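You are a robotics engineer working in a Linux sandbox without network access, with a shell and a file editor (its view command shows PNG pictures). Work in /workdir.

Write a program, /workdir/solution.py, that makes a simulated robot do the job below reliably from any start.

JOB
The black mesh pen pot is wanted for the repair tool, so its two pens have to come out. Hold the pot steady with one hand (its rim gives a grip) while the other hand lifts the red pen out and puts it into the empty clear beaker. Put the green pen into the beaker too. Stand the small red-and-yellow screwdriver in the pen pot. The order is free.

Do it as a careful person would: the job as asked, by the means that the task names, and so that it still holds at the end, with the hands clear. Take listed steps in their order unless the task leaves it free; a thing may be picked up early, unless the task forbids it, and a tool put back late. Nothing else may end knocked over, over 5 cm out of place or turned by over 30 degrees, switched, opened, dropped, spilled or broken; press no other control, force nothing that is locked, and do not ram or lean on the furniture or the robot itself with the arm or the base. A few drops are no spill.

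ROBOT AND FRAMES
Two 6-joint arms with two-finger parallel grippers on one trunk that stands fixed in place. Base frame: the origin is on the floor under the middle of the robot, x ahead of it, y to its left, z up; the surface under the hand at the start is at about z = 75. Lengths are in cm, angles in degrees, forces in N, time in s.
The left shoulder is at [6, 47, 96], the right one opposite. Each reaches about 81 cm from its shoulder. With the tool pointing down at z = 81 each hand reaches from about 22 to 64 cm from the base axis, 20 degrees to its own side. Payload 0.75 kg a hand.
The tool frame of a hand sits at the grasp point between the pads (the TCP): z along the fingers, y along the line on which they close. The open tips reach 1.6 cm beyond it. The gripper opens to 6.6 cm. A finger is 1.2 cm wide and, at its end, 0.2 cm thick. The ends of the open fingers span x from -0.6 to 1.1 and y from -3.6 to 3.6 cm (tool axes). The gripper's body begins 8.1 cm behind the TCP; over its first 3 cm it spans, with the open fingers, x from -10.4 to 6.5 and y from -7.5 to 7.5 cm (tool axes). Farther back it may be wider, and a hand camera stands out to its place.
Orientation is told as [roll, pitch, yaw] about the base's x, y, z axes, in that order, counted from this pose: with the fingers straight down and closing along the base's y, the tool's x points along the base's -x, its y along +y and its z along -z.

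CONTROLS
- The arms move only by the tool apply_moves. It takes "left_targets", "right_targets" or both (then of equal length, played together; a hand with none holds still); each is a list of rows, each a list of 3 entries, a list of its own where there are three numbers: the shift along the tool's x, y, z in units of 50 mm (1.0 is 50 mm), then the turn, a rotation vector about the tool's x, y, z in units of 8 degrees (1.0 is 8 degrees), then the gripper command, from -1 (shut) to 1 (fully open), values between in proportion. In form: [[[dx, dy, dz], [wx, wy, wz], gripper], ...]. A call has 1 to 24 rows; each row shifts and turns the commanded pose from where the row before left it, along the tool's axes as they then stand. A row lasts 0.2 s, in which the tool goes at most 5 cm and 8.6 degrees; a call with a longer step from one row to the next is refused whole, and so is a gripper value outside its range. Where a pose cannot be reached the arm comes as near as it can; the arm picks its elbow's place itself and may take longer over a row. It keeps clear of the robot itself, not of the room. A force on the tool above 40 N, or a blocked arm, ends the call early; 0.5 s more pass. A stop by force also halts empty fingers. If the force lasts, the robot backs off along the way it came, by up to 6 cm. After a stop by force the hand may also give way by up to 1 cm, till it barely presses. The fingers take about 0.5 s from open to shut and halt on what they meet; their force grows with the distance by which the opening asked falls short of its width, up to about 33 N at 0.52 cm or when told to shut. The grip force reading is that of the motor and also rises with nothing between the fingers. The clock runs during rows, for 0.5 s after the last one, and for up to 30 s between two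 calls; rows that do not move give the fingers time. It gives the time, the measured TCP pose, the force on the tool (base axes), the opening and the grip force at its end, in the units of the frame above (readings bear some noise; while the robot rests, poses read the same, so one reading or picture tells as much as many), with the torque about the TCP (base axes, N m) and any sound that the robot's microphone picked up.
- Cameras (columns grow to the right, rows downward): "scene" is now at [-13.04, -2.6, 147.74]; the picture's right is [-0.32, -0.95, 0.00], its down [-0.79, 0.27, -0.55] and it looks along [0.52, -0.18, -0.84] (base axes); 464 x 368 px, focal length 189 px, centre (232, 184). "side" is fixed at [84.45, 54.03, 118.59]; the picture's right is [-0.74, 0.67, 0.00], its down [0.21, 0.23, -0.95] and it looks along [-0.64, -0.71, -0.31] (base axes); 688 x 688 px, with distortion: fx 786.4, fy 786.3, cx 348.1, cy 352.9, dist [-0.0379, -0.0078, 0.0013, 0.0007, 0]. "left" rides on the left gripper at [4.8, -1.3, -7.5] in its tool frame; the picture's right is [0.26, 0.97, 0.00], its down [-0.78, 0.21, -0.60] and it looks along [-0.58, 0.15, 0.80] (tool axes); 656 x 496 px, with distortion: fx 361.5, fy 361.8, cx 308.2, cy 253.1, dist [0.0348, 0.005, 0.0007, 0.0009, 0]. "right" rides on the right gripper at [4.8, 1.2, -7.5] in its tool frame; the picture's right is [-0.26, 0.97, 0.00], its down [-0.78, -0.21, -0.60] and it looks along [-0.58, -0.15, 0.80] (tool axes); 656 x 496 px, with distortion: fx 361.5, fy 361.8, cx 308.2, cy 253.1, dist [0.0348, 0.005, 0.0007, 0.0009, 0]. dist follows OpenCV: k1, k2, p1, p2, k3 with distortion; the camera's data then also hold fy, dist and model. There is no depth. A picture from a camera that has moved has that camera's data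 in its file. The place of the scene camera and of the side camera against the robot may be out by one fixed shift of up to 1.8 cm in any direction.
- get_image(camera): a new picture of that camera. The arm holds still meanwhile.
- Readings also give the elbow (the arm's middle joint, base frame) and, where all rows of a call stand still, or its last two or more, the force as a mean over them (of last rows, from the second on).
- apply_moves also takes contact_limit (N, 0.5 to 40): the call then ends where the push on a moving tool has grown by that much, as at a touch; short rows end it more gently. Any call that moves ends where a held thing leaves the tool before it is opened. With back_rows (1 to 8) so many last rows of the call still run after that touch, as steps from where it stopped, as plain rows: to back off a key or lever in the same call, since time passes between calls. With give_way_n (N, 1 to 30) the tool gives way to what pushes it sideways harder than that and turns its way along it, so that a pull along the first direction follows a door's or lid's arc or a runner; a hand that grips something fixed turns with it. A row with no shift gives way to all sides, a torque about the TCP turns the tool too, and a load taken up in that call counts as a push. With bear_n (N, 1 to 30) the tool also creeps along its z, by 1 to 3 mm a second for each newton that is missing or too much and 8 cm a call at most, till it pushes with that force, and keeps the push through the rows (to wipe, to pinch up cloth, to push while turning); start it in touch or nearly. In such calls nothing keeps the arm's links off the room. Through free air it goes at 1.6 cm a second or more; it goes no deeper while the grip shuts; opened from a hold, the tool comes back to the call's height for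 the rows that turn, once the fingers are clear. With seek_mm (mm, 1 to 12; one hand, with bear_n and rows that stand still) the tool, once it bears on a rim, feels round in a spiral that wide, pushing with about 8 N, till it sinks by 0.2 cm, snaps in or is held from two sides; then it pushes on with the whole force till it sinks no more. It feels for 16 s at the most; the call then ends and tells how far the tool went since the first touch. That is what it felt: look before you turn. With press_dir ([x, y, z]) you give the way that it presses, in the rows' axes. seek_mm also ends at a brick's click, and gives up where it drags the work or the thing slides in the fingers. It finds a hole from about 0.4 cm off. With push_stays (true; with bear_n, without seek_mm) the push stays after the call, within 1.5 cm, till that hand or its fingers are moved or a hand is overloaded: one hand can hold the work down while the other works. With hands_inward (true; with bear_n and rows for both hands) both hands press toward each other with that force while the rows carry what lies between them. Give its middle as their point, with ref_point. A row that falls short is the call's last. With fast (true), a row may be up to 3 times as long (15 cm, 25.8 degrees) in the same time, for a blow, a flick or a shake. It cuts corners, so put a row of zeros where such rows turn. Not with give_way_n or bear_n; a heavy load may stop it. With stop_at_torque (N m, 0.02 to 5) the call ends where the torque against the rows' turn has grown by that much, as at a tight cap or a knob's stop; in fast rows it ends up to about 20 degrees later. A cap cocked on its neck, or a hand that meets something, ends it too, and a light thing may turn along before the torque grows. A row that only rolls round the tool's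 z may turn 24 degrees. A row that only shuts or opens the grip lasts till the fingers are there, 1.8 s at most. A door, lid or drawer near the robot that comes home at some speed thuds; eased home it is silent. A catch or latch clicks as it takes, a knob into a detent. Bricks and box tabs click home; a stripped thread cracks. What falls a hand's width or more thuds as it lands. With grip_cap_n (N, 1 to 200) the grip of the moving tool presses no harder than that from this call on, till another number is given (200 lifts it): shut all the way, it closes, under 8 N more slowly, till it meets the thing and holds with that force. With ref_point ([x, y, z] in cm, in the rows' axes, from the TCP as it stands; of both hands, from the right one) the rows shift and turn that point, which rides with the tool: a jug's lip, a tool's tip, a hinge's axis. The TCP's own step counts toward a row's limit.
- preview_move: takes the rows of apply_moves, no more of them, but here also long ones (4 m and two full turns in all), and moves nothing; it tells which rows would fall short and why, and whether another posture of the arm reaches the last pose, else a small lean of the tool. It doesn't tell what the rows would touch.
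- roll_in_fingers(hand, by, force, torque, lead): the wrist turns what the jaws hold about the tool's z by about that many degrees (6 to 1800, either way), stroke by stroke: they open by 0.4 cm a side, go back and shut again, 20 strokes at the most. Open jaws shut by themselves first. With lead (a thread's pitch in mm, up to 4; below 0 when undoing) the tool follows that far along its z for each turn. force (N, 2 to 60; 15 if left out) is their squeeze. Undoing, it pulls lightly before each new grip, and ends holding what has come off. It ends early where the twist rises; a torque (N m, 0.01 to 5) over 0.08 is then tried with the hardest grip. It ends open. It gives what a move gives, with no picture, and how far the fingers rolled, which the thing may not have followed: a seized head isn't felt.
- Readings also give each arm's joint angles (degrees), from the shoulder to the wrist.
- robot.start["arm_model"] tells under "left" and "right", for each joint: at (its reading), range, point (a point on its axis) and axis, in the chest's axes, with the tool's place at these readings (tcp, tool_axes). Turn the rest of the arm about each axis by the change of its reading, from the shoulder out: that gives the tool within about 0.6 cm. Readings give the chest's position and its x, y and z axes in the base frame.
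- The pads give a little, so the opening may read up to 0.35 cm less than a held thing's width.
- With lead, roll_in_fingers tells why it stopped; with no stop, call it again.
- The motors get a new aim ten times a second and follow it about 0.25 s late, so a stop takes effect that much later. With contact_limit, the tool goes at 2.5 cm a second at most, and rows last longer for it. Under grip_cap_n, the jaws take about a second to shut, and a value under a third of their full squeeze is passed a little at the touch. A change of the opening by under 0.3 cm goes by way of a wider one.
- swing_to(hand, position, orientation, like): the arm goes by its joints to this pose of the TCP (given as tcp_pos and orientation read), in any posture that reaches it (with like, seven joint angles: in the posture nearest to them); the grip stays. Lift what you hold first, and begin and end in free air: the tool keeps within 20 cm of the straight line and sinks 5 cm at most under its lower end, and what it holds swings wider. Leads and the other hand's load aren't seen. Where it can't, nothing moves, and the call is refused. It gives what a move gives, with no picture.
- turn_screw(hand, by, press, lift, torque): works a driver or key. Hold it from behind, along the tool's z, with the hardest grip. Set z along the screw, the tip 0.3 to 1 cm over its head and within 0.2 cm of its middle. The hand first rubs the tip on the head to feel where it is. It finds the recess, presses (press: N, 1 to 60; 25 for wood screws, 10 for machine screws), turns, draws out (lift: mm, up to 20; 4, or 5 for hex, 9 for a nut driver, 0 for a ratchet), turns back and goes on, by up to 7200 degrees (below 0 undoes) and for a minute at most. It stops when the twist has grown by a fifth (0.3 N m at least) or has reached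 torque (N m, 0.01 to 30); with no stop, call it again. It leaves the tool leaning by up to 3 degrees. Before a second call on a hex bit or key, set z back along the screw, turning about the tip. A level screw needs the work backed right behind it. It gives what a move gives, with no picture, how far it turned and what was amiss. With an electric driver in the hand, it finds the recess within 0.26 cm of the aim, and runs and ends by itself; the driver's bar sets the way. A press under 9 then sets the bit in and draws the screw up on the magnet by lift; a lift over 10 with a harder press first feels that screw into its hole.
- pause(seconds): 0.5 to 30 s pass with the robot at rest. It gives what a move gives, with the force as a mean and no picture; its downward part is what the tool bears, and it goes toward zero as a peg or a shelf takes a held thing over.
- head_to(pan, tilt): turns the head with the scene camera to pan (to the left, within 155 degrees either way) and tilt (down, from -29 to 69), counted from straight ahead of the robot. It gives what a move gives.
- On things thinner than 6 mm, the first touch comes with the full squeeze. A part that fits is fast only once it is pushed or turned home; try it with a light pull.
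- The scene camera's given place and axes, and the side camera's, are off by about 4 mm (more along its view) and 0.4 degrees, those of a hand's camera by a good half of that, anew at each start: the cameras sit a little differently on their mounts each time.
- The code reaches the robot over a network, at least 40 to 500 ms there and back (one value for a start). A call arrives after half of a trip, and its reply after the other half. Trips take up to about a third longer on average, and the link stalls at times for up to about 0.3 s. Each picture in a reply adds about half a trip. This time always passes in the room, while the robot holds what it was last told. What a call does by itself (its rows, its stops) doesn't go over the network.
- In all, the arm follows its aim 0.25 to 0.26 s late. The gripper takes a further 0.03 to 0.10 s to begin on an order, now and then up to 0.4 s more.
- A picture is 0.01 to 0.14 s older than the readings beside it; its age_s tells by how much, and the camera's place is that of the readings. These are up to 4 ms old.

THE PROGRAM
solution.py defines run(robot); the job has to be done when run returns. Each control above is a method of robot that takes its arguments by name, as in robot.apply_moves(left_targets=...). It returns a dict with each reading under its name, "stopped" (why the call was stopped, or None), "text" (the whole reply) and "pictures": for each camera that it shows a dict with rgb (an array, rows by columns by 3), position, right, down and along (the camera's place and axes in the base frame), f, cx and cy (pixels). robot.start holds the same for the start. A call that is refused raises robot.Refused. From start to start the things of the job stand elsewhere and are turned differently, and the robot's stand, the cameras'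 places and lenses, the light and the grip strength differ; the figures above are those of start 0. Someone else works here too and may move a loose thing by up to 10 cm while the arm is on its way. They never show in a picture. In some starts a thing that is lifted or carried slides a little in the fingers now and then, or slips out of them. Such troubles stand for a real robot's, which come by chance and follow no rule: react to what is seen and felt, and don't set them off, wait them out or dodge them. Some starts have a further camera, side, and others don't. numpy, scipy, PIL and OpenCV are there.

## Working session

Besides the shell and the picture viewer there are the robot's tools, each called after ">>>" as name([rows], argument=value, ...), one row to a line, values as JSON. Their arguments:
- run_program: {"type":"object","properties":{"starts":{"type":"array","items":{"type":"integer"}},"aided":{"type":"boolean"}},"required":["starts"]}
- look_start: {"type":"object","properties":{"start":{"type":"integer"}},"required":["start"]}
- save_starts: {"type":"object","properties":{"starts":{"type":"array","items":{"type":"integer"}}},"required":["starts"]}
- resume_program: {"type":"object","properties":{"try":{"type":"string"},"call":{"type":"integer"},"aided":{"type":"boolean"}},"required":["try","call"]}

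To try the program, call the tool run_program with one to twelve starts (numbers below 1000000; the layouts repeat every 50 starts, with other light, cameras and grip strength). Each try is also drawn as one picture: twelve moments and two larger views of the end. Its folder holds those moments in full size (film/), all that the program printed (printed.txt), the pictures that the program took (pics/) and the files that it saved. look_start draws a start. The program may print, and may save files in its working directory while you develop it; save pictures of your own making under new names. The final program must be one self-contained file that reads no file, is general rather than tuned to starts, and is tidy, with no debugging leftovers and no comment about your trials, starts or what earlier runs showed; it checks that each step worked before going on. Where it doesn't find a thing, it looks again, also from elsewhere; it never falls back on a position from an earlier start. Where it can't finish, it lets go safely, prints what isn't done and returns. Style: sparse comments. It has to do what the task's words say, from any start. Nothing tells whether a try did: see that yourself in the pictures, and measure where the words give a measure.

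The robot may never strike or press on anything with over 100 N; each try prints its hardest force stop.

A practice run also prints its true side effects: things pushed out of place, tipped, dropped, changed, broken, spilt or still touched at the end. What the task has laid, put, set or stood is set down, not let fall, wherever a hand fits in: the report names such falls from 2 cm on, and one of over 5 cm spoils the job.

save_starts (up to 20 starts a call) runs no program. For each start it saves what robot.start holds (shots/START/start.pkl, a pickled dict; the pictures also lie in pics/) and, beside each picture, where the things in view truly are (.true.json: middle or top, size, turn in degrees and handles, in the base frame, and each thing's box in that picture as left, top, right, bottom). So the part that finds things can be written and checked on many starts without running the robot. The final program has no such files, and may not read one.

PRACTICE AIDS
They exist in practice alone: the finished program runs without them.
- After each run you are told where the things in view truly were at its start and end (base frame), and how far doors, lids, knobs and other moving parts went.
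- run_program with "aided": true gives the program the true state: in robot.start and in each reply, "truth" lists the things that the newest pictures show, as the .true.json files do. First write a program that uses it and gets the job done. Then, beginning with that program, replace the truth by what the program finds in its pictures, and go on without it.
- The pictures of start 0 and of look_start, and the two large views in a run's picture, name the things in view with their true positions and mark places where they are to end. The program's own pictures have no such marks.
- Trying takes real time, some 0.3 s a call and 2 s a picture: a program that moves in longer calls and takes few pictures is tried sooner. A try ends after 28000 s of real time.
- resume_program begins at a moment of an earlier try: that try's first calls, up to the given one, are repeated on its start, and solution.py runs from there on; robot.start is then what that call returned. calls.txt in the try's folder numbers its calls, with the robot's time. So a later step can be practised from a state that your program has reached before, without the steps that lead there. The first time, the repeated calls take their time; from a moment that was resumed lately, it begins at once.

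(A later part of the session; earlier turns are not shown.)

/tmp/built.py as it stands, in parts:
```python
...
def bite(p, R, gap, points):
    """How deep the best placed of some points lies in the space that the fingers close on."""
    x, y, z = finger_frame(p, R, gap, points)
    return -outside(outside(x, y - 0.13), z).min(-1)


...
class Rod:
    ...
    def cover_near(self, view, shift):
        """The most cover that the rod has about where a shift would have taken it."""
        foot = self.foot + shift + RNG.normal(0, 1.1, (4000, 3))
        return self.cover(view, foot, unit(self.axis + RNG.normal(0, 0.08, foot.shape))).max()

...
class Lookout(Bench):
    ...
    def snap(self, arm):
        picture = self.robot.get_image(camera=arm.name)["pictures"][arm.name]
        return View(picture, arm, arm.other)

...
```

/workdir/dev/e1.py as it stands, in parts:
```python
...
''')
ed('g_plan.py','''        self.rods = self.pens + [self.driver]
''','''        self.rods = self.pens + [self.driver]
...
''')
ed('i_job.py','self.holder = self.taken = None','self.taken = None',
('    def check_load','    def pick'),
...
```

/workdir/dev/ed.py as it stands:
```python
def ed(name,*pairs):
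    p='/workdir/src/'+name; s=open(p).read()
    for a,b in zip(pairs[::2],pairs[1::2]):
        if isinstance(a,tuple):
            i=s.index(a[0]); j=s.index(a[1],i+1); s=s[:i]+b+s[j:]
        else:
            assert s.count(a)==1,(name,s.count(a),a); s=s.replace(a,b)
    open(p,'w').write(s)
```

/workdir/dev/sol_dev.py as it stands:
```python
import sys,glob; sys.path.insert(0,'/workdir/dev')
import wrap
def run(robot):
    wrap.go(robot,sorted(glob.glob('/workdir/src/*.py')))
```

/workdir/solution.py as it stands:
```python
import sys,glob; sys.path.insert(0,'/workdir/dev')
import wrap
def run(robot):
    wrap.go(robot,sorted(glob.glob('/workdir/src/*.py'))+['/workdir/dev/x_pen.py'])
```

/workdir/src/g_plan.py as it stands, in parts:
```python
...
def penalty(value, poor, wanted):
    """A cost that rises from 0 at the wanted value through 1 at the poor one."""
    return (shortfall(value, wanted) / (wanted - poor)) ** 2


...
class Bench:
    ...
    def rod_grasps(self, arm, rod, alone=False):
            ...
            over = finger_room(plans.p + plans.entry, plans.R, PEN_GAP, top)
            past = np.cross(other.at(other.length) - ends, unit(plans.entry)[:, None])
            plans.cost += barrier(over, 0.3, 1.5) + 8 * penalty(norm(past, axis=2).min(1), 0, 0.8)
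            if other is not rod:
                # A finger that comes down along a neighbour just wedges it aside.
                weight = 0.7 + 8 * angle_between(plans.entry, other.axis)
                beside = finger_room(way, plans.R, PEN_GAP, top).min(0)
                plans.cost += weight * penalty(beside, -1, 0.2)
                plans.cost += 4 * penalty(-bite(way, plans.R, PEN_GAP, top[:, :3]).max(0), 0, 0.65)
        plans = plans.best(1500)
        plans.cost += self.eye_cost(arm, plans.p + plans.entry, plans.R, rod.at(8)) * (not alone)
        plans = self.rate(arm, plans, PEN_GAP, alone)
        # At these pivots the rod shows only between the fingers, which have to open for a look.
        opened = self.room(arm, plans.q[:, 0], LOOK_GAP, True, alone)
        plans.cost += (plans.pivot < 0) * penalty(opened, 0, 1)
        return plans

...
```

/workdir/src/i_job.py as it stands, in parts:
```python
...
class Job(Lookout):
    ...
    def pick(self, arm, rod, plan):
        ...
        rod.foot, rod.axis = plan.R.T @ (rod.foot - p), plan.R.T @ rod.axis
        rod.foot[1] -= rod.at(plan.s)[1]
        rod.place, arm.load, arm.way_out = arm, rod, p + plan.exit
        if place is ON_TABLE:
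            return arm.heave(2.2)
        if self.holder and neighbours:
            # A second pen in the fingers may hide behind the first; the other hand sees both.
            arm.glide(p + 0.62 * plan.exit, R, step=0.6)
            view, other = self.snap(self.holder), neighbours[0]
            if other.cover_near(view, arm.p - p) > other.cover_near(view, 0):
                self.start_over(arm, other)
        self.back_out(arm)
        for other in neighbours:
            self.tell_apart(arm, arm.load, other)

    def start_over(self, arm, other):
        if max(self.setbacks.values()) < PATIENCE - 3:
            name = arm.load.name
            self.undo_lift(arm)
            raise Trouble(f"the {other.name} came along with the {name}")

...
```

>>> run_program(starts=[334,7,318,323,300,312], aided=true)

```text
start 334: the program ran to its end; ended at 430 s after 142 calls; force stops 0; side effects: pen is still touched; pen pot is still touched; picture: runs/065_start334/film.png
truly, at the start (base frame, cm): pen pot middle [27.6, -3.0, 79.9], turned 6.0 degrees; pen middle [28.4, -3.8, 81.4], turned 6.0 degrees; beaker top [25.8, 7.6, 75.4], turned -157.0 degrees; pen middle [28.2, -1.9, 81.4], turned 3.0 degrees; red screwdriver middle [53.1, -7.2, 75.7], turned -151.0 degrees; pen pot top [27.6, -3.0, 75.4], turned 6.0 degrees; lab beaker middle [26.0, 7.7, 79.7], turned -157.0 degrees; thumb stick middle [42.6, 3.0, 78.2], turned to -0.0 degrees (shut 0.0, open 20.0); pair of tweezers middle [43.2, -14.9, 75.5], turned -134.0 degrees; tweezer leg middle [42.8, -16.1, 75.5], turned to -0.0 degrees (shut 0.0, open 4.0); ribbon cable middle [45.4, 0.7, 77.7], turned to 0.1 degrees (shut 0.0, open 50.0); thumb stick middle [48.7, 6.1, 78.3],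 turned to -0.0 degrees (shut 0.0, open 20.0); worn battery pack middle [41.8, 0.6, 75.3], turned -34.0 degrees; ribbon loop middle [47.1, -0.3, 78.1], turned to -0.0 degrees (shut 0.0, open 50.0); opened gamepad middle [46.6, 3.4, 76.6], turned -90.0 degrees; swivel cap middle [47.9, -10.1, 75.8], turned to -0.0 degrees (shut 0.0, open 360.0)
truly, at the end (base frame, cm): pen pot middle [27.6, -1.8, 80.0], turned 13.0 degrees; pen middle [28.3, -2.8, 81.5], turned 4.0 degrees; beaker top [25.8, 7.6, 75.4], turned -157.0 degrees; pen middle [31.0, -1.1, 93.6], turned 0.0 degrees; red screwdriver middle [53.1, -7.2, 75.7], turned -151.0 degrees; pen pot top [27.8, -1.8, 75.5], turned 13.0 degrees; lab beaker middle [26.0, 7.7, 79.7], turned -157.0 degrees; worn battery pack middle [41.8, 0.6, 75.3], turned -34.0 degrees; thumb stick middle [42.6, 3.0, 78.2], turned to -0.0 degrees (shut 0.0, open 20.0); ribbon cable middle [45.4, 0.7, 77.7], turned to 0.1 degrees (shut 0.0, open 50.0); ribbon loop middle [47.1, -0.3, 78.1], turned to -0.0 degrees (shut 0.0, open 50.0); pair of tweezers middle [43.2, -14.9, 75.5], turned -134.0 degrees; tweezer leg middle [42.8, -16.1, 75.5], turned to -0.0 degrees (shut 0.0, open 4.0); opened gamepad middle [46.6, 3.4, 76.6], turned -90.0 degrees; flex contact pad middle [49.6, -2.6, 78.3], turned to 1.5 degrees (shut 0.0, open 50.0); thumb stick middle [48.7, 6.1, 78.3], turned to -0.0 degrees (shut 0.0, open 20.0)
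truly, parts that move: thumb stick turns from 0 (shut) to 20 (open) degrees: -0 at the start, -0 to -0 on the way, -0 at the end; tweezer leg turns from 0 (shut) to 4 (open) degrees: -0 at the start, -0 to -0 on the way, -0 at the end; ribbon cable turns from 0 (shut) to 50 (open) degrees: 0.1 at the start, 0.1 to 0.1 on the way, 0.1 at the end; thumb stick turns from 0 (shut) to 20 (open) degrees: -0 at the start, -0 to -0 on the way, -0 at the end; ribbon loop turns from 0 (shut) to 50 (open) degrees: -0 at the start, -0 to -0 on the way, -0 at the end; swivel cap turns from 0 (shut) to 360 (open) degrees: -0 at the start, -0 to -0 on the way, -0 at the end; flex tail turns from 0 (shut) to 50 (open) degrees: -0 at the start, -0 to -0 on the way, -0 at the end; flex contact pad turns from 0 (shut) to 50 (open) degrees: 1.5 at the start, 1.5 to 1.5 on the way, 1.5 at the end
45 g c6.8 s12.2 pv28 e [-0.08  0.06 -0.01] [ 0.05 -0.06 -0.04] [-0.68 -0.56  0.24] g 0.78
47 near r lifted 282
47 near r stays 173
56 Setback: the red pen came along with the green pen.
94 g c6.8 s12.2 pv26 e [-0.   -0.21 -0.03] [-0.12  0.08  0.1 ] [-0.81 -0.11  0.34] g 0.8
96 near r lifted 257
96 near r stays 139
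105 Setback: the red pen came along with the green pen.
138 g c8.0 s12.2 pv30 e [-0.05 -0.02 -0.08] [-0.21  0.31  0.1 ] [-0.78  0.    0.4 ] g 0.73
140 near r lifted 7
140 near r stays 7

start 7: the program ran to its end; ended at 125 s after 53 calls; force stops 0; side effects: pen red is still touched; pen pot is still touched; picture: runs/065_start7/film.png
truly, at the start (base frame, cm): pen pot middle [28.4, -13.5, 79.9], turned -70.0 degrees; pen middle [27.9, -14.5, 81.4], turned -69.0 degrees; beaker top [23.5, 18.3, 75.4], turned 47.0 degrees; pen middle [29.6, -13.8, 81.4], turned -73.0 degrees; red screwdriver middle [53.1, -12.2, 75.7], turned -151.0 degrees; pen pot top [28.4, -13.5, 75.4], turned -70.0 degrees; thumb stick middle [42.6, -2.0, 78.2], turned to -0.0 degrees (shut 0.0, open 20.0); thumb stick middle [48.7, 1.1, 78.3], turned to -0.0 degrees (shut 0.0, open 20.0); ribbon cable middle [45.4, -4.3, 77.7], turned to 0.1 degrees (shut 0.0, open 50.0); ribbon loop middle [47.1, -5.3, 78.1], turned to -0.0 degrees (shut 0.0, open 50.0); opened gamepad middle [46.6, -1.7, 76.6], turned -90.0 degrees; worn battery pack middle [41.8, -4.4, 75.3], turned -34.0 degrees; flex tail middle [52.3, -2.4, 78.4], turned to -0.0 degrees (shut 0.0, open 50.0); lab beaker middle [23.4, 18.2, 79.7], turned 47.0 degrees; flex contact pad middle [49.6, -7.7, 78.3], turned to 1.5 degrees (shut 0.0, open 50.0); key board middle [50.6, -4.1, 77.2], turned -90.0 degrees
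truly, at the end (base frame, cm): pen pot middle [29.0, -13.6, 79.9], turned -64.0 degrees; pen middle [30.5, -18.4, 92.7], turned -64.0 degrees; beaker top [23.5, 18.3, 75.4], turned 47.0 degrees; pen middle [29.3, -14.2, 81.3], turned -68.0 degrees; red screwdriver middle [53.1, -12.2, 75.7], turned -151.0 degrees; pen pot top [29.0, -13.6, 75.4], turned -64.0 degrees; worn battery pack middle [41.8, -4.4, 75.3], turned -34.0 degrees; thumb stick middle [42.6, -2.0, 78.2], turned to -0.0 degrees (shut 0.0, open 20.0); ribbon cable middle [45.4, -4.3, 77.7], turned to 0.1 degrees (shut 0.0, open 50.0); pair of tweezers middle [43.2, -19.9, 75.5], turned -134.0 degrees; ribbon loop middle [47.1, -5.3, 78.1], turned to -0.0 degrees (shut 0.0, open 50.0); tweezer leg middle [42.8, -21.1, 75.5], turned to -0.0 degrees (shut 0.0, open 4.0); swivel cap middle [47.9, -15.1, 75.8], turned to -0.0 degrees (shut 0.0, open 360.0); flex contact pad middle [49.6, -7.7, 78.3], turned to 1.5 degrees (shut 0.0, open 50.0); opened gamepad middle [46.6, -1.7, 76.6], turned -90.0 degrees; thumb stick middle [48.7, 1.1, 78.3], turned to -0.0 degrees (shut 0.0, open 20.0)
truly, parts that move: thumb stick turns from 0 (shut) to 20 (open) degrees: -0 at the start, -0 to -0 on the way, -0 at the end; thumb stick turns from 0 (shut) to 20 (open) degrees: -0 at the start, -0 to -0 on the way, -0 at the end; ribbon cable turns from 0 (shut) to 50 (open) degrees: 0.1 at the start, 0.1 to 0.1 on the way, 0.1 at the end; ribbon loop turns from 0 (shut) to 50 (open) degrees: -0 at the start, -0 to -0 on the way, -0 at the end; flex tail turns from 0 (shut) to 50 (open) degrees: -0 at the start, -0 to -0 on the way, -0 at the end; flex contact pad turns from 0 (shut) to 50 (open) degrees: 1.5 at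 the start, 1.5 to 1.5 on the way, 1.5 at the end; tweezer leg turns from 0 (shut) to 4 (open) degrees: -0 at the start, -0 to -0 on the way, -0 at the end; iron's power key slides from 0 (shut) to 2 (open) mm: -0 at the start, -0 to -0 on the way, -0 at the end
49 r c6.9 s12.1 pv22 e [-0.05 -0.05  0.05] [0.07 0.06 0.01] [-0.79  0.37  0.24] g 0.82
51 near g lifted 29
51 near g stays 46

start 318: the program ran to its end; ended at 191 s after 80 calls; force stops 0; side effects: pen is still touched; pen pot is still touched; picture: runs/065_start318/film.png
truly, at the start (base frame, cm): pen pot middle [27.0, -9.0, 79.9], turned -170.0 degrees; pen middle [26.1, -8.3, 81.4], turned -169.0 degrees; beaker top [32.6, 19.0, 75.4], turned 176.0 degrees; pen middle [26.5, -10.1, 81.4], turned -173.0 degrees; red screwdriver middle [53.1, -7.2, 75.7], turned -151.0 degrees; lab beaker middle [32.8, 19.0, 79.7], turned 176.0 degrees; thumb stick middle [42.6, 3.0, 78.2], turned to -0.0 degrees (shut 0.0, open 20.0); ribbon cable middle [45.4, 0.7, 77.7], turned to 0.1 degrees (shut 0.0, open 50.0); worn battery pack middle [41.8, 0.6, 75.3], turned -34.0 degrees; ribbon loop middle [47.1, -0.3, 78.1], turned to -0.0 degrees (shut 0.0, open 50.0); thumb stick middle [48.7, 6.1, 78.3], turned to -0.0 degrees (shut 0.0, open 20.0); opened gamepad middle [46.6, 3.3, 76.6], turned -90.0 degrees; pair of tweezers middle [43.2, -14.9, 75.5], turned -134.0 degrees; tweezer leg middle [42.8, -16.1, 75.5], turned to -0.0 degrees (shut 0.0, open 4.0); flex contact pad middle [49.6, -2.7, 78.3], turned to 1.5 degrees (shut 0.0, open 50.0); flex tail middle [52.3, 2.6, 78.4], turned to -0.0 degrees (shut 0.0, open 50.0)
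truly, at the end (base frame, cm): pen pot middle [26.9, -8.7, 79.9], turned -171.0 degrees; pen middle [26.3, -8.0, 81.3], turned 171.0 degrees; beaker top [32.6, 19.0, 75.4], turned 176.0 degrees; pen middle [23.6, -8.8, 93.4], turned 174.0 degrees; red screwdriver middle [53.1, -7.2, 75.7], turned -151.0 degrees; pen pot top [26.9, -8.7, 75.4], turned -171.0 degrees; worn battery pack middle [41.8, 0.6, 75.3], turned -34.0 degrees; thumb stick middle [42.6, 3.0, 78.2], turned to -0.0 degrees (shut 0.0, open 20.0); pair of tweezers middle [43.2, -14.9, 75.5], turned -134.0 degrees; ribbon cable middle [45.4, 0.7, 77.7], turned to 0.1 degrees (shut 0.0, open 50.0); tweezer leg middle [42.8, -16.1, 75.5], turned to -0.0 degrees (shut 0.0, open 4.0); ribbon loop middle [47.1, -0.3, 78.1], turned to -0.0 degrees (shut 0.0, open 50.0); swivel cap middle [47.9, -10.1, 75.8], turned to -0.0 degrees (shut 0.0, open 360.0); flex contact pad middle [49.6, -2.7, 78.3], turned to 1.5 degrees (shut 0.0, open 50.0); opened gamepad middle [46.6, 3.3, 76.6], turned -90.0 degrees; inner frame middle [49.3, -14.3, 75.7], turned -123.0 degrees
truly, parts that move: thumb stick turns from 0 (shut) to 20 (open) degrees: -0 at the start, -0 to -0 on the way, -0 at the end; ribbon cable turns from 0 (shut) to 50 (open) degrees: 0.1 at the start, 0.1 to 0.1 on the way, 0.1 at the end; ribbon loop turns from 0 (shut) to 50 (open) degrees: -0 at the start, -0 to -0 on the way, -0 at the end; thumb stick turns from 0 (shut) to 20 (open) degrees: -0 at the start, -0 to -0 on the way, -0 at the end; tweezer leg turns from 0 (shut) to 4 (open) degrees: -0 at the start, -0 to -0 on the way, -0 at the end; flex contact pad turns from 0 (shut) to 50 (open) degrees: 1.5 at the start, 1.5 to 1.5 on the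 way, 1.5 at the end; flex tail turns from 0 (shut) to 50 (open) degrees: -0 at the start, -0 to -0 on the way, -0 at the end; flex cable turns from 0 (shut) to 50 (open) degrees: -0 at the start, -0 to -0 on the way, -0 at the end
44 r c6.0 s12.2 pv20 e [-0.01  0.04 -0.07] [-0.2  -0.19  0.07] [-0.9   0.47  0.23] g 0.81
46 near g lifted 192
46 near g stays 153
56 Setback: the green pen came along with the red pen.
76 g c2.2 s12.2 pv7 e [-0.11 -0.01  0.02] [0.12 0.01 0.02] [ 0.13 -1.65  0.  ] g 0.79
78 near r lifted 24
78 near r stays 38

start 323: the program ran to its end; ended at 143 s after 58 calls; force stops 0; side effects: pen is still touched; pen pot is still touched; picture: runs/065_start323/film.png
truly, at the start (base frame, cm): pen pot middle [27.3, -13.5, 79.9], turned -12.0 degrees; pen middle [27.8, -14.5, 81.4], turned -12.0 degrees; beaker top [31.9, 23.5, 75.4], turned 28.0 degrees; pen middle [28.2, -12.7, 81.4], turned -15.0 degrees; red screwdriver middle [58.1, -12.2, 75.7], turned -151.0 degrees; pen pot top [27.3, -13.5, 75.4], turned -12.0 degrees; thumb stick middle [47.6, -2.0, 78.2], turned to -0.0 degrees (shut 0.0, open 20.0); lab beaker middle [31.7, 23.4, 79.7], turned 28.0 degrees; ribbon cable middle [50.4, -4.3, 77.7], turned to 0.1 degrees (shut 0.0, open 50.0); thumb stick middle [53.7, 1.1, 78.3], turned to -0.0 degrees (shut 0.0, open 20.0); worn battery pack middle [46.8, -4.4, 75.3], turned -34.0 degrees; opened gamepad middle [51.6, -1.6, 76.6], turned -90.0 degrees; ribbon loop middle [52.1, -5.3, 78.1], turned to -0.0 degrees (shut 0.0, open 50.0); flex tail middle [57.3, -2.4, 78.4], turned to -0.0 degrees (shut 0.0, open 50.0); flex contact pad middle [54.6, -7.6, 78.3], turned to 1.5 degrees (shut 0.0, open 50.0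); key board middle [55.6, -4.1, 77.2], turned -90.0 degrees
truly, at the end (base frame, cm): pen pot middle [27.4, -13.4, 79.9], turned -14.0 degrees; pen middle [27.9, -14.1, 81.3], turned -12.0 degrees; beaker top [31.9, 23.5, 75.4], turned 28.0 degrees; pen middle [30.8, -13.3, 93.2], turned -25.0 degrees; red screwdriver middle [58.1, -12.2, 75.7], turned -151.0 degrees; pen pot top [27.4, -13.4, 75.4], turned -14.0 degrees; pair of tweezers middle [48.2, -19.9, 75.5], turned -134.0 degrees; worn battery pack middle [46.8, -4.4, 75.3], turned -34.0 degrees; tweezer leg middle [47.8, -21.1, 75.5], turned to -0.0 degrees (shut 0.0, open 4.0); thumb stick middle [47.6, -2.0, 78.2], turned to -0.0 degrees (shut 0.0, open 20.0); ribbon cable middle [50.4, -4.3, 77.7], turned to 0.1 degrees (shut 0.0, open 50.0); ribbon loop middle [52.1, -5.3, 78.1], turned to -0.0 degrees (shut 0.0, open 50.0); flex contact pad middle [54.6, -7.6, 78.3], turned to 1.5 degrees (shut 0.0, open 50.0); swivel cap middle [52.9, -15.1, 75.8], turned to -0.0 degrees (shut 0.0, open 360.0); opened gamepad middle [51.6, -1.6, 76.6], turned -90.0 degrees; inner frame middle [54.3, -19.3, 75.7], turned -123.0 degrees
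truly, parts that move: thumb stick turns from 0 (shut) to 20 (open) degrees: -0 at the start, -0 to -0 on the way, -0 at the end; ribbon cable turns from 0 (shut) to 50 (open) degrees: 0.1 at the start, 0.1 to 0.1 on the way, 0.1 at the end; thumb stick turns from 0 (shut) to 20 (open) degrees: -0 at the start, -0 to -0 on the way, -0 at the end; ribbon loop turns from 0 (shut) to 50 (open) degrees: -0 at the start, -0 to -0 on the way, -0 at the end; flex tail turns from 0 (shut) to 50 (open) degrees: -0 at the start, -0 to -0 on the way, -0 at the end; flex contact pad turns from 0 (shut) to 50 (open) degrees: 1.5 at the start, 1.5 to 1.5 on the way, 1.5 at the end; tweezer leg turns from 0 (shut) to 4 (open) degrees: -0 at the start, -0 to -0 on the way, -0 at the end; swivel cap turns from 0 (shut) to 360 (open) degrees: -0 at the start, -0 to -0 on the way, -0 at the end
54 g c9.2 s12.1 pv-70 e [ 0.12 -0.08 -0.03] [-0.   -0.12 -0.08] [0.37 0.08 0.67] g 0.66
56 near r lifted 7
56 near r stays 130

start 300: the program ran to its end; ended at 168 s after 72 calls; force stops 0; side effects: pen red is still touched; pen pot is still touched; picture: runs/065_start300/film.png
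truly, at the start (base frame, cm): pen pot middle [23.3, -1.8, 79.9], turned 169.0 degrees; pen middle [22.7, -0.8, 81.4], turned 169.0 degrees; beaker top [33.5, 9.8, 75.4], turned 55.0 degrees; pen middle [22.4, -2.6, 81.4], turned 166.0 degrees; red screwdriver middle [53.1, -12.2, 75.7], turned -151.0 degrees; pen pot top [23.3, -1.8, 75.4], turned 169.0 degrees; lab beaker middle [33.4, 9.7, 79.7], turned 55.0 degrees; thumb stick middle [42.6, -2.0, 78.2], turned to -0.0 degrees (shut 0.0, open 20.0); thumb stick middle [48.7, 1.1, 78.3], turned to -0.0 degrees (shut 0.0, open 20.0); opened gamepad middle [46.6, -1.6, 76.6], turned -90.0 degrees; ribbon cable middle [45.4, -4.3, 77.7], turned to 0.1 degrees (shut 0.0, open 50.0); worn battery pack middle [41.8, -4.4, 75.3], turned -34.0 degrees; ribbon loop middle [47.1, -5.3, 78.1], turned to -0.0 degrees (shut 0.0, open 50.0); flex tail middle [52.3, -2.4, 78.4], turned to -0.0 degrees (shut 0.0, open 50.0); key board middle [50.6, -4.1, 77.2], turned -90.0 degrees; flex contact pad middle [49.6, -7.6, 78.3], turned to 1.5 degrees (shut 0.0, open 50.0)
truly, at the end (base frame, cm): pen pot middle [23.4, -1.3, 79.9], turned 168.0 degrees; pen middle [19.4, 0.2, 92.7], turned 174.0 degrees; beaker top [33.5, 9.8, 75.4], turned 55.0 degrees; pen middle [22.6, -2.3, 81.4], turned 174.0 degrees; red screwdriver middle [53.1, -12.2, 75.7], turned -151.0 degrees; pen pot top [23.4, -1.3, 75.4], turned 168.0 degrees; lab beaker middle [33.4, 9.7, 79.7], turned 55.0 degrees; thumb stick middle [42.6, -2.0, 78.2], turned to -0.0 degrees (shut 0.0, open 20.0); worn battery pack middle [41.8, -4.4, 75.3], turned -34.0 degrees; ribbon cable middle [45.4, -4.3, 77.7], turned to 0.1 degrees (shut 0.0, open 50.0); opened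 gamepad middle [46.6, -1.6, 76.6], turned -90.0 degrees; ribbon loop middle [47.1, -5.3, 78.1], turned to -0.0 degrees (shut 0.0, open 50.0); thumb stick middle [48.7, 1.1, 78.3], turned to -0.0 degrees (shut 0.0, open 20.0); flex contact pad middle [49.6, -7.6, 78.3], turned to 1.5 degrees (shut 0.0, open 50.0); key board middle [50.6, -4.1, 77.2], turned -90.0 degrees; flex tail middle [52.3, -2.4, 78.4], turned to -0.0 degrees (shut 0.0, open 50.0)
truly, parts that move: thumb stick turns from 0 (shut) to 20 (open) degrees: -0 at the start, -0 to -0 on the way, -0 at the end; thumb stick turns from 0 (shut) to 20 (open) degrees: -0 at the start, -0 to -0 on the way, -0 at the end; ribbon cable turns from 0 (shut) to 50 (open) degrees: 0.1 at the start, 0.1 to 0.1 on the way, 0.1 at the end; ribbon loop turns from 0 (shut) to 50 (open) degrees: -0 at the start, -0 to -0 on the way, -0 at the end; flex tail turns from 0 (shut) to 50 (open) degrees: -0 at the start, -0 to -0 on the way, -0 at the end; flex contact pad turns from 0 (shut) to 50 (open) degrees: 1.5 at the start, 1.5 to 1.5 on the way, 1.5 at the end; tweezer leg turns from 0 (shut) to 4 (open) degrees: -0 at the start, -0 to -0 on the way, -0 at the end; test key slides from 0 (shut) to 2 (open) mm: -0 at the start, -0 to -0 on the way, -0 at the end
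46 r c5.9 s12.2 pv15 e [-0.09 -0.01  0.15] [-0.12  0.44 -0.02] [-0.39  1.25 -0.12] g 0.0
47 Setback: the fingers missed the red pen.
68 r c6.5 s12.1 pv14 e [ 0.03  0.25 -0.11] [-0.3   0.28  0.05] [-0.82  1.11  0.1 ] g 0.78
70 near g lifted 22
70 near g stays 24

start 312: the program ran to its end; ended at 156 s after 54 calls; force stops 0; side effects: pen red is still touched; pen pot is still touched; pen does not stay where it was left; picture: runs/065_start312/film.png
truly, at the start (base frame, cm): pen pot middle [27.0, -9.1, 79.9], turned 134.0 degrees; pen middle [27.1, -8.0, 81.4], turned 135.0 degrees; beaker top [31.7, 8.0, 75.4], turned -55.0 degrees; pen middle [25.8, -9.3, 81.4], turned 131.0 degrees; red screwdriver middle [53.1, -12.2, 75.7], turned -151.0 degrees; pen pot top [27.0, -9.1, 75.4], turned 134.0 degrees; lab beaker middle [31.6, 8.1, 79.7], turned -55.0 degrees; thumb stick middle [42.6, -2.0, 78.2], turned to -0.0 degrees (shut 0.0, open 20.0); thumb stick middle [48.7, 1.1, 78.3], turned to -0.0 degrees (shut 0.0, open 20.0); ribbon cable middle [45.4, -4.3, 77.7], turned to 0.1 degrees (shut 0.0, open 50.0); ribbon loop middle [47.1, -5.3, 78.1], turned to -0.0 degrees (shut 0.0, open 50.0); opened gamepad middle [46.6, -1.7, 76.6], turned -90.0 degrees; worn battery pack middle [41.8, -4.4, 75.3], turned -34.0 degrees; flex tail middle [52.3, -2.4, 78.4], turned to -0.0 degrees (shut 0.0, open 50.0); flex contact pad middle [49.6, -7.7, 78.3], turned to 1.5 degrees (shut 0.0, open 50.0); key board middle [50.6, -4.1, 77.2], turned -90.0 degrees
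truly, at the end (base frame, cm): pen pot middle [26.7, -9.2, 79.9], turned 135.0 degrees; pen middle [24.3, -5.8, 91.9], turned 121.0 degrees; beaker top [31.7, 8.0, 75.4], turned -55.0 degrees; pen middle [25.7, -9.2, 81.3], turned 131.0 degrees; red screwdriver middle [53.1, -12.2, 75.7], turned -151.0 degrees; pen pot top [26.7, -9.2, 75.4], turned 135.0 degrees; worn battery pack middle [41.8, -4.4, 75.3], turned -34.0 degrees; pair of tweezers middle [43.2, -19.9, 75.5], turned -134.0 degrees; thumb stick middle [42.6, -2.0, 78.2], turned to -0.0 degrees (shut 0.0, open 20.0); tweezer leg middle [42.8, -21.1, 75.5], turned to -0.0 degrees (shut 0.0, open 4.0); lab beaker middle [31.6, 8.1, 79.7], turned -55.0 degrees; ribbon cable middle [45.4, -4.3, 77.7], turned to 0.1 degrees (shut 0.0, open 50.0); ribbon loop middle [47.1, -5.3, 78.1], turned to -0.0 degrees (shut 0.0, open 50.0); swivel cap middle [47.9, -15.1, 75.8], turned to -0.0 degrees (shut 0.0, open 360.0); flex contact pad middle [49.6, -7.7, 78.3], turned to 1.5 degrees (shut 0.0, open 50.0); opened gamepad middle [46.6, -1.7, 76.6], turned -90.0 degrees
truly, parts that move: thumb stick turns from 0 (shut) to 20 (open) degrees: -0 at the start, -0 to -0 on the way, -0 at the end; thumb stick turns from 0 (shut) to 20 (open) degrees: -0 at the start, -0 to -0 on the way, -0 at the end; ribbon cable turns from 0 (shut) to 50 (open) degrees: 0.1 at the start, 0.1 to 0.1 on the way, 0.1 at the end; ribbon loop turns from 0 (shut) to 50 (open) degrees: -0 at the start, -0 to -0 on the way, -0 at the end; flex tail turns from 0 (shut) to 50 (open) degrees: -0 at the start, -0 to -0 on the way, -0 at the end; flex contact pad turns from 0 (shut) to 50 (open) degrees: 1.5 at the start, 1.5 to 1.5 on the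 way, 1.5 at the end; tweezer leg turns from 0 (shut) to 4 (open) degrees: -0 at the start, -0 to -0 on the way, -0 at the end; test key slides from 0 (shut) to 2 (open) mm: -0 at the start, -0 to -0 on the way, -0 at the end
50 r c5.3 s12.2 pv15 e [ 0.37  0.07 -0.38] [-0.67  0.47  0.22] [-0.84  1.41  0.07] g 0.72
52 near g lifted 30
52 near g stays 58
```

```bash
cd /workdir/dev; python - <<'E'
from ed import ed
ed('i_job.py',
"""            view, other = self.snap(self.holder), neighbours[0]
            if other.cover_near(view, arm.p - p) > other.cover_near(view, 0):
                self.start_over(arm, other)
""","""            if neighbours[0].cover_near(self.snap(self.holder), arm.p - p) > 90:
                self.start_over(arm, neighbours[0])
""")
ed('g_plan.py',"plans.cost += 4 * penalty(-bite(way,","plans.cost += 9 * penalty(-bite(way,")
E
cd ..; cp dev/sol_dev.py solution.py
```

```text
(no output)
```

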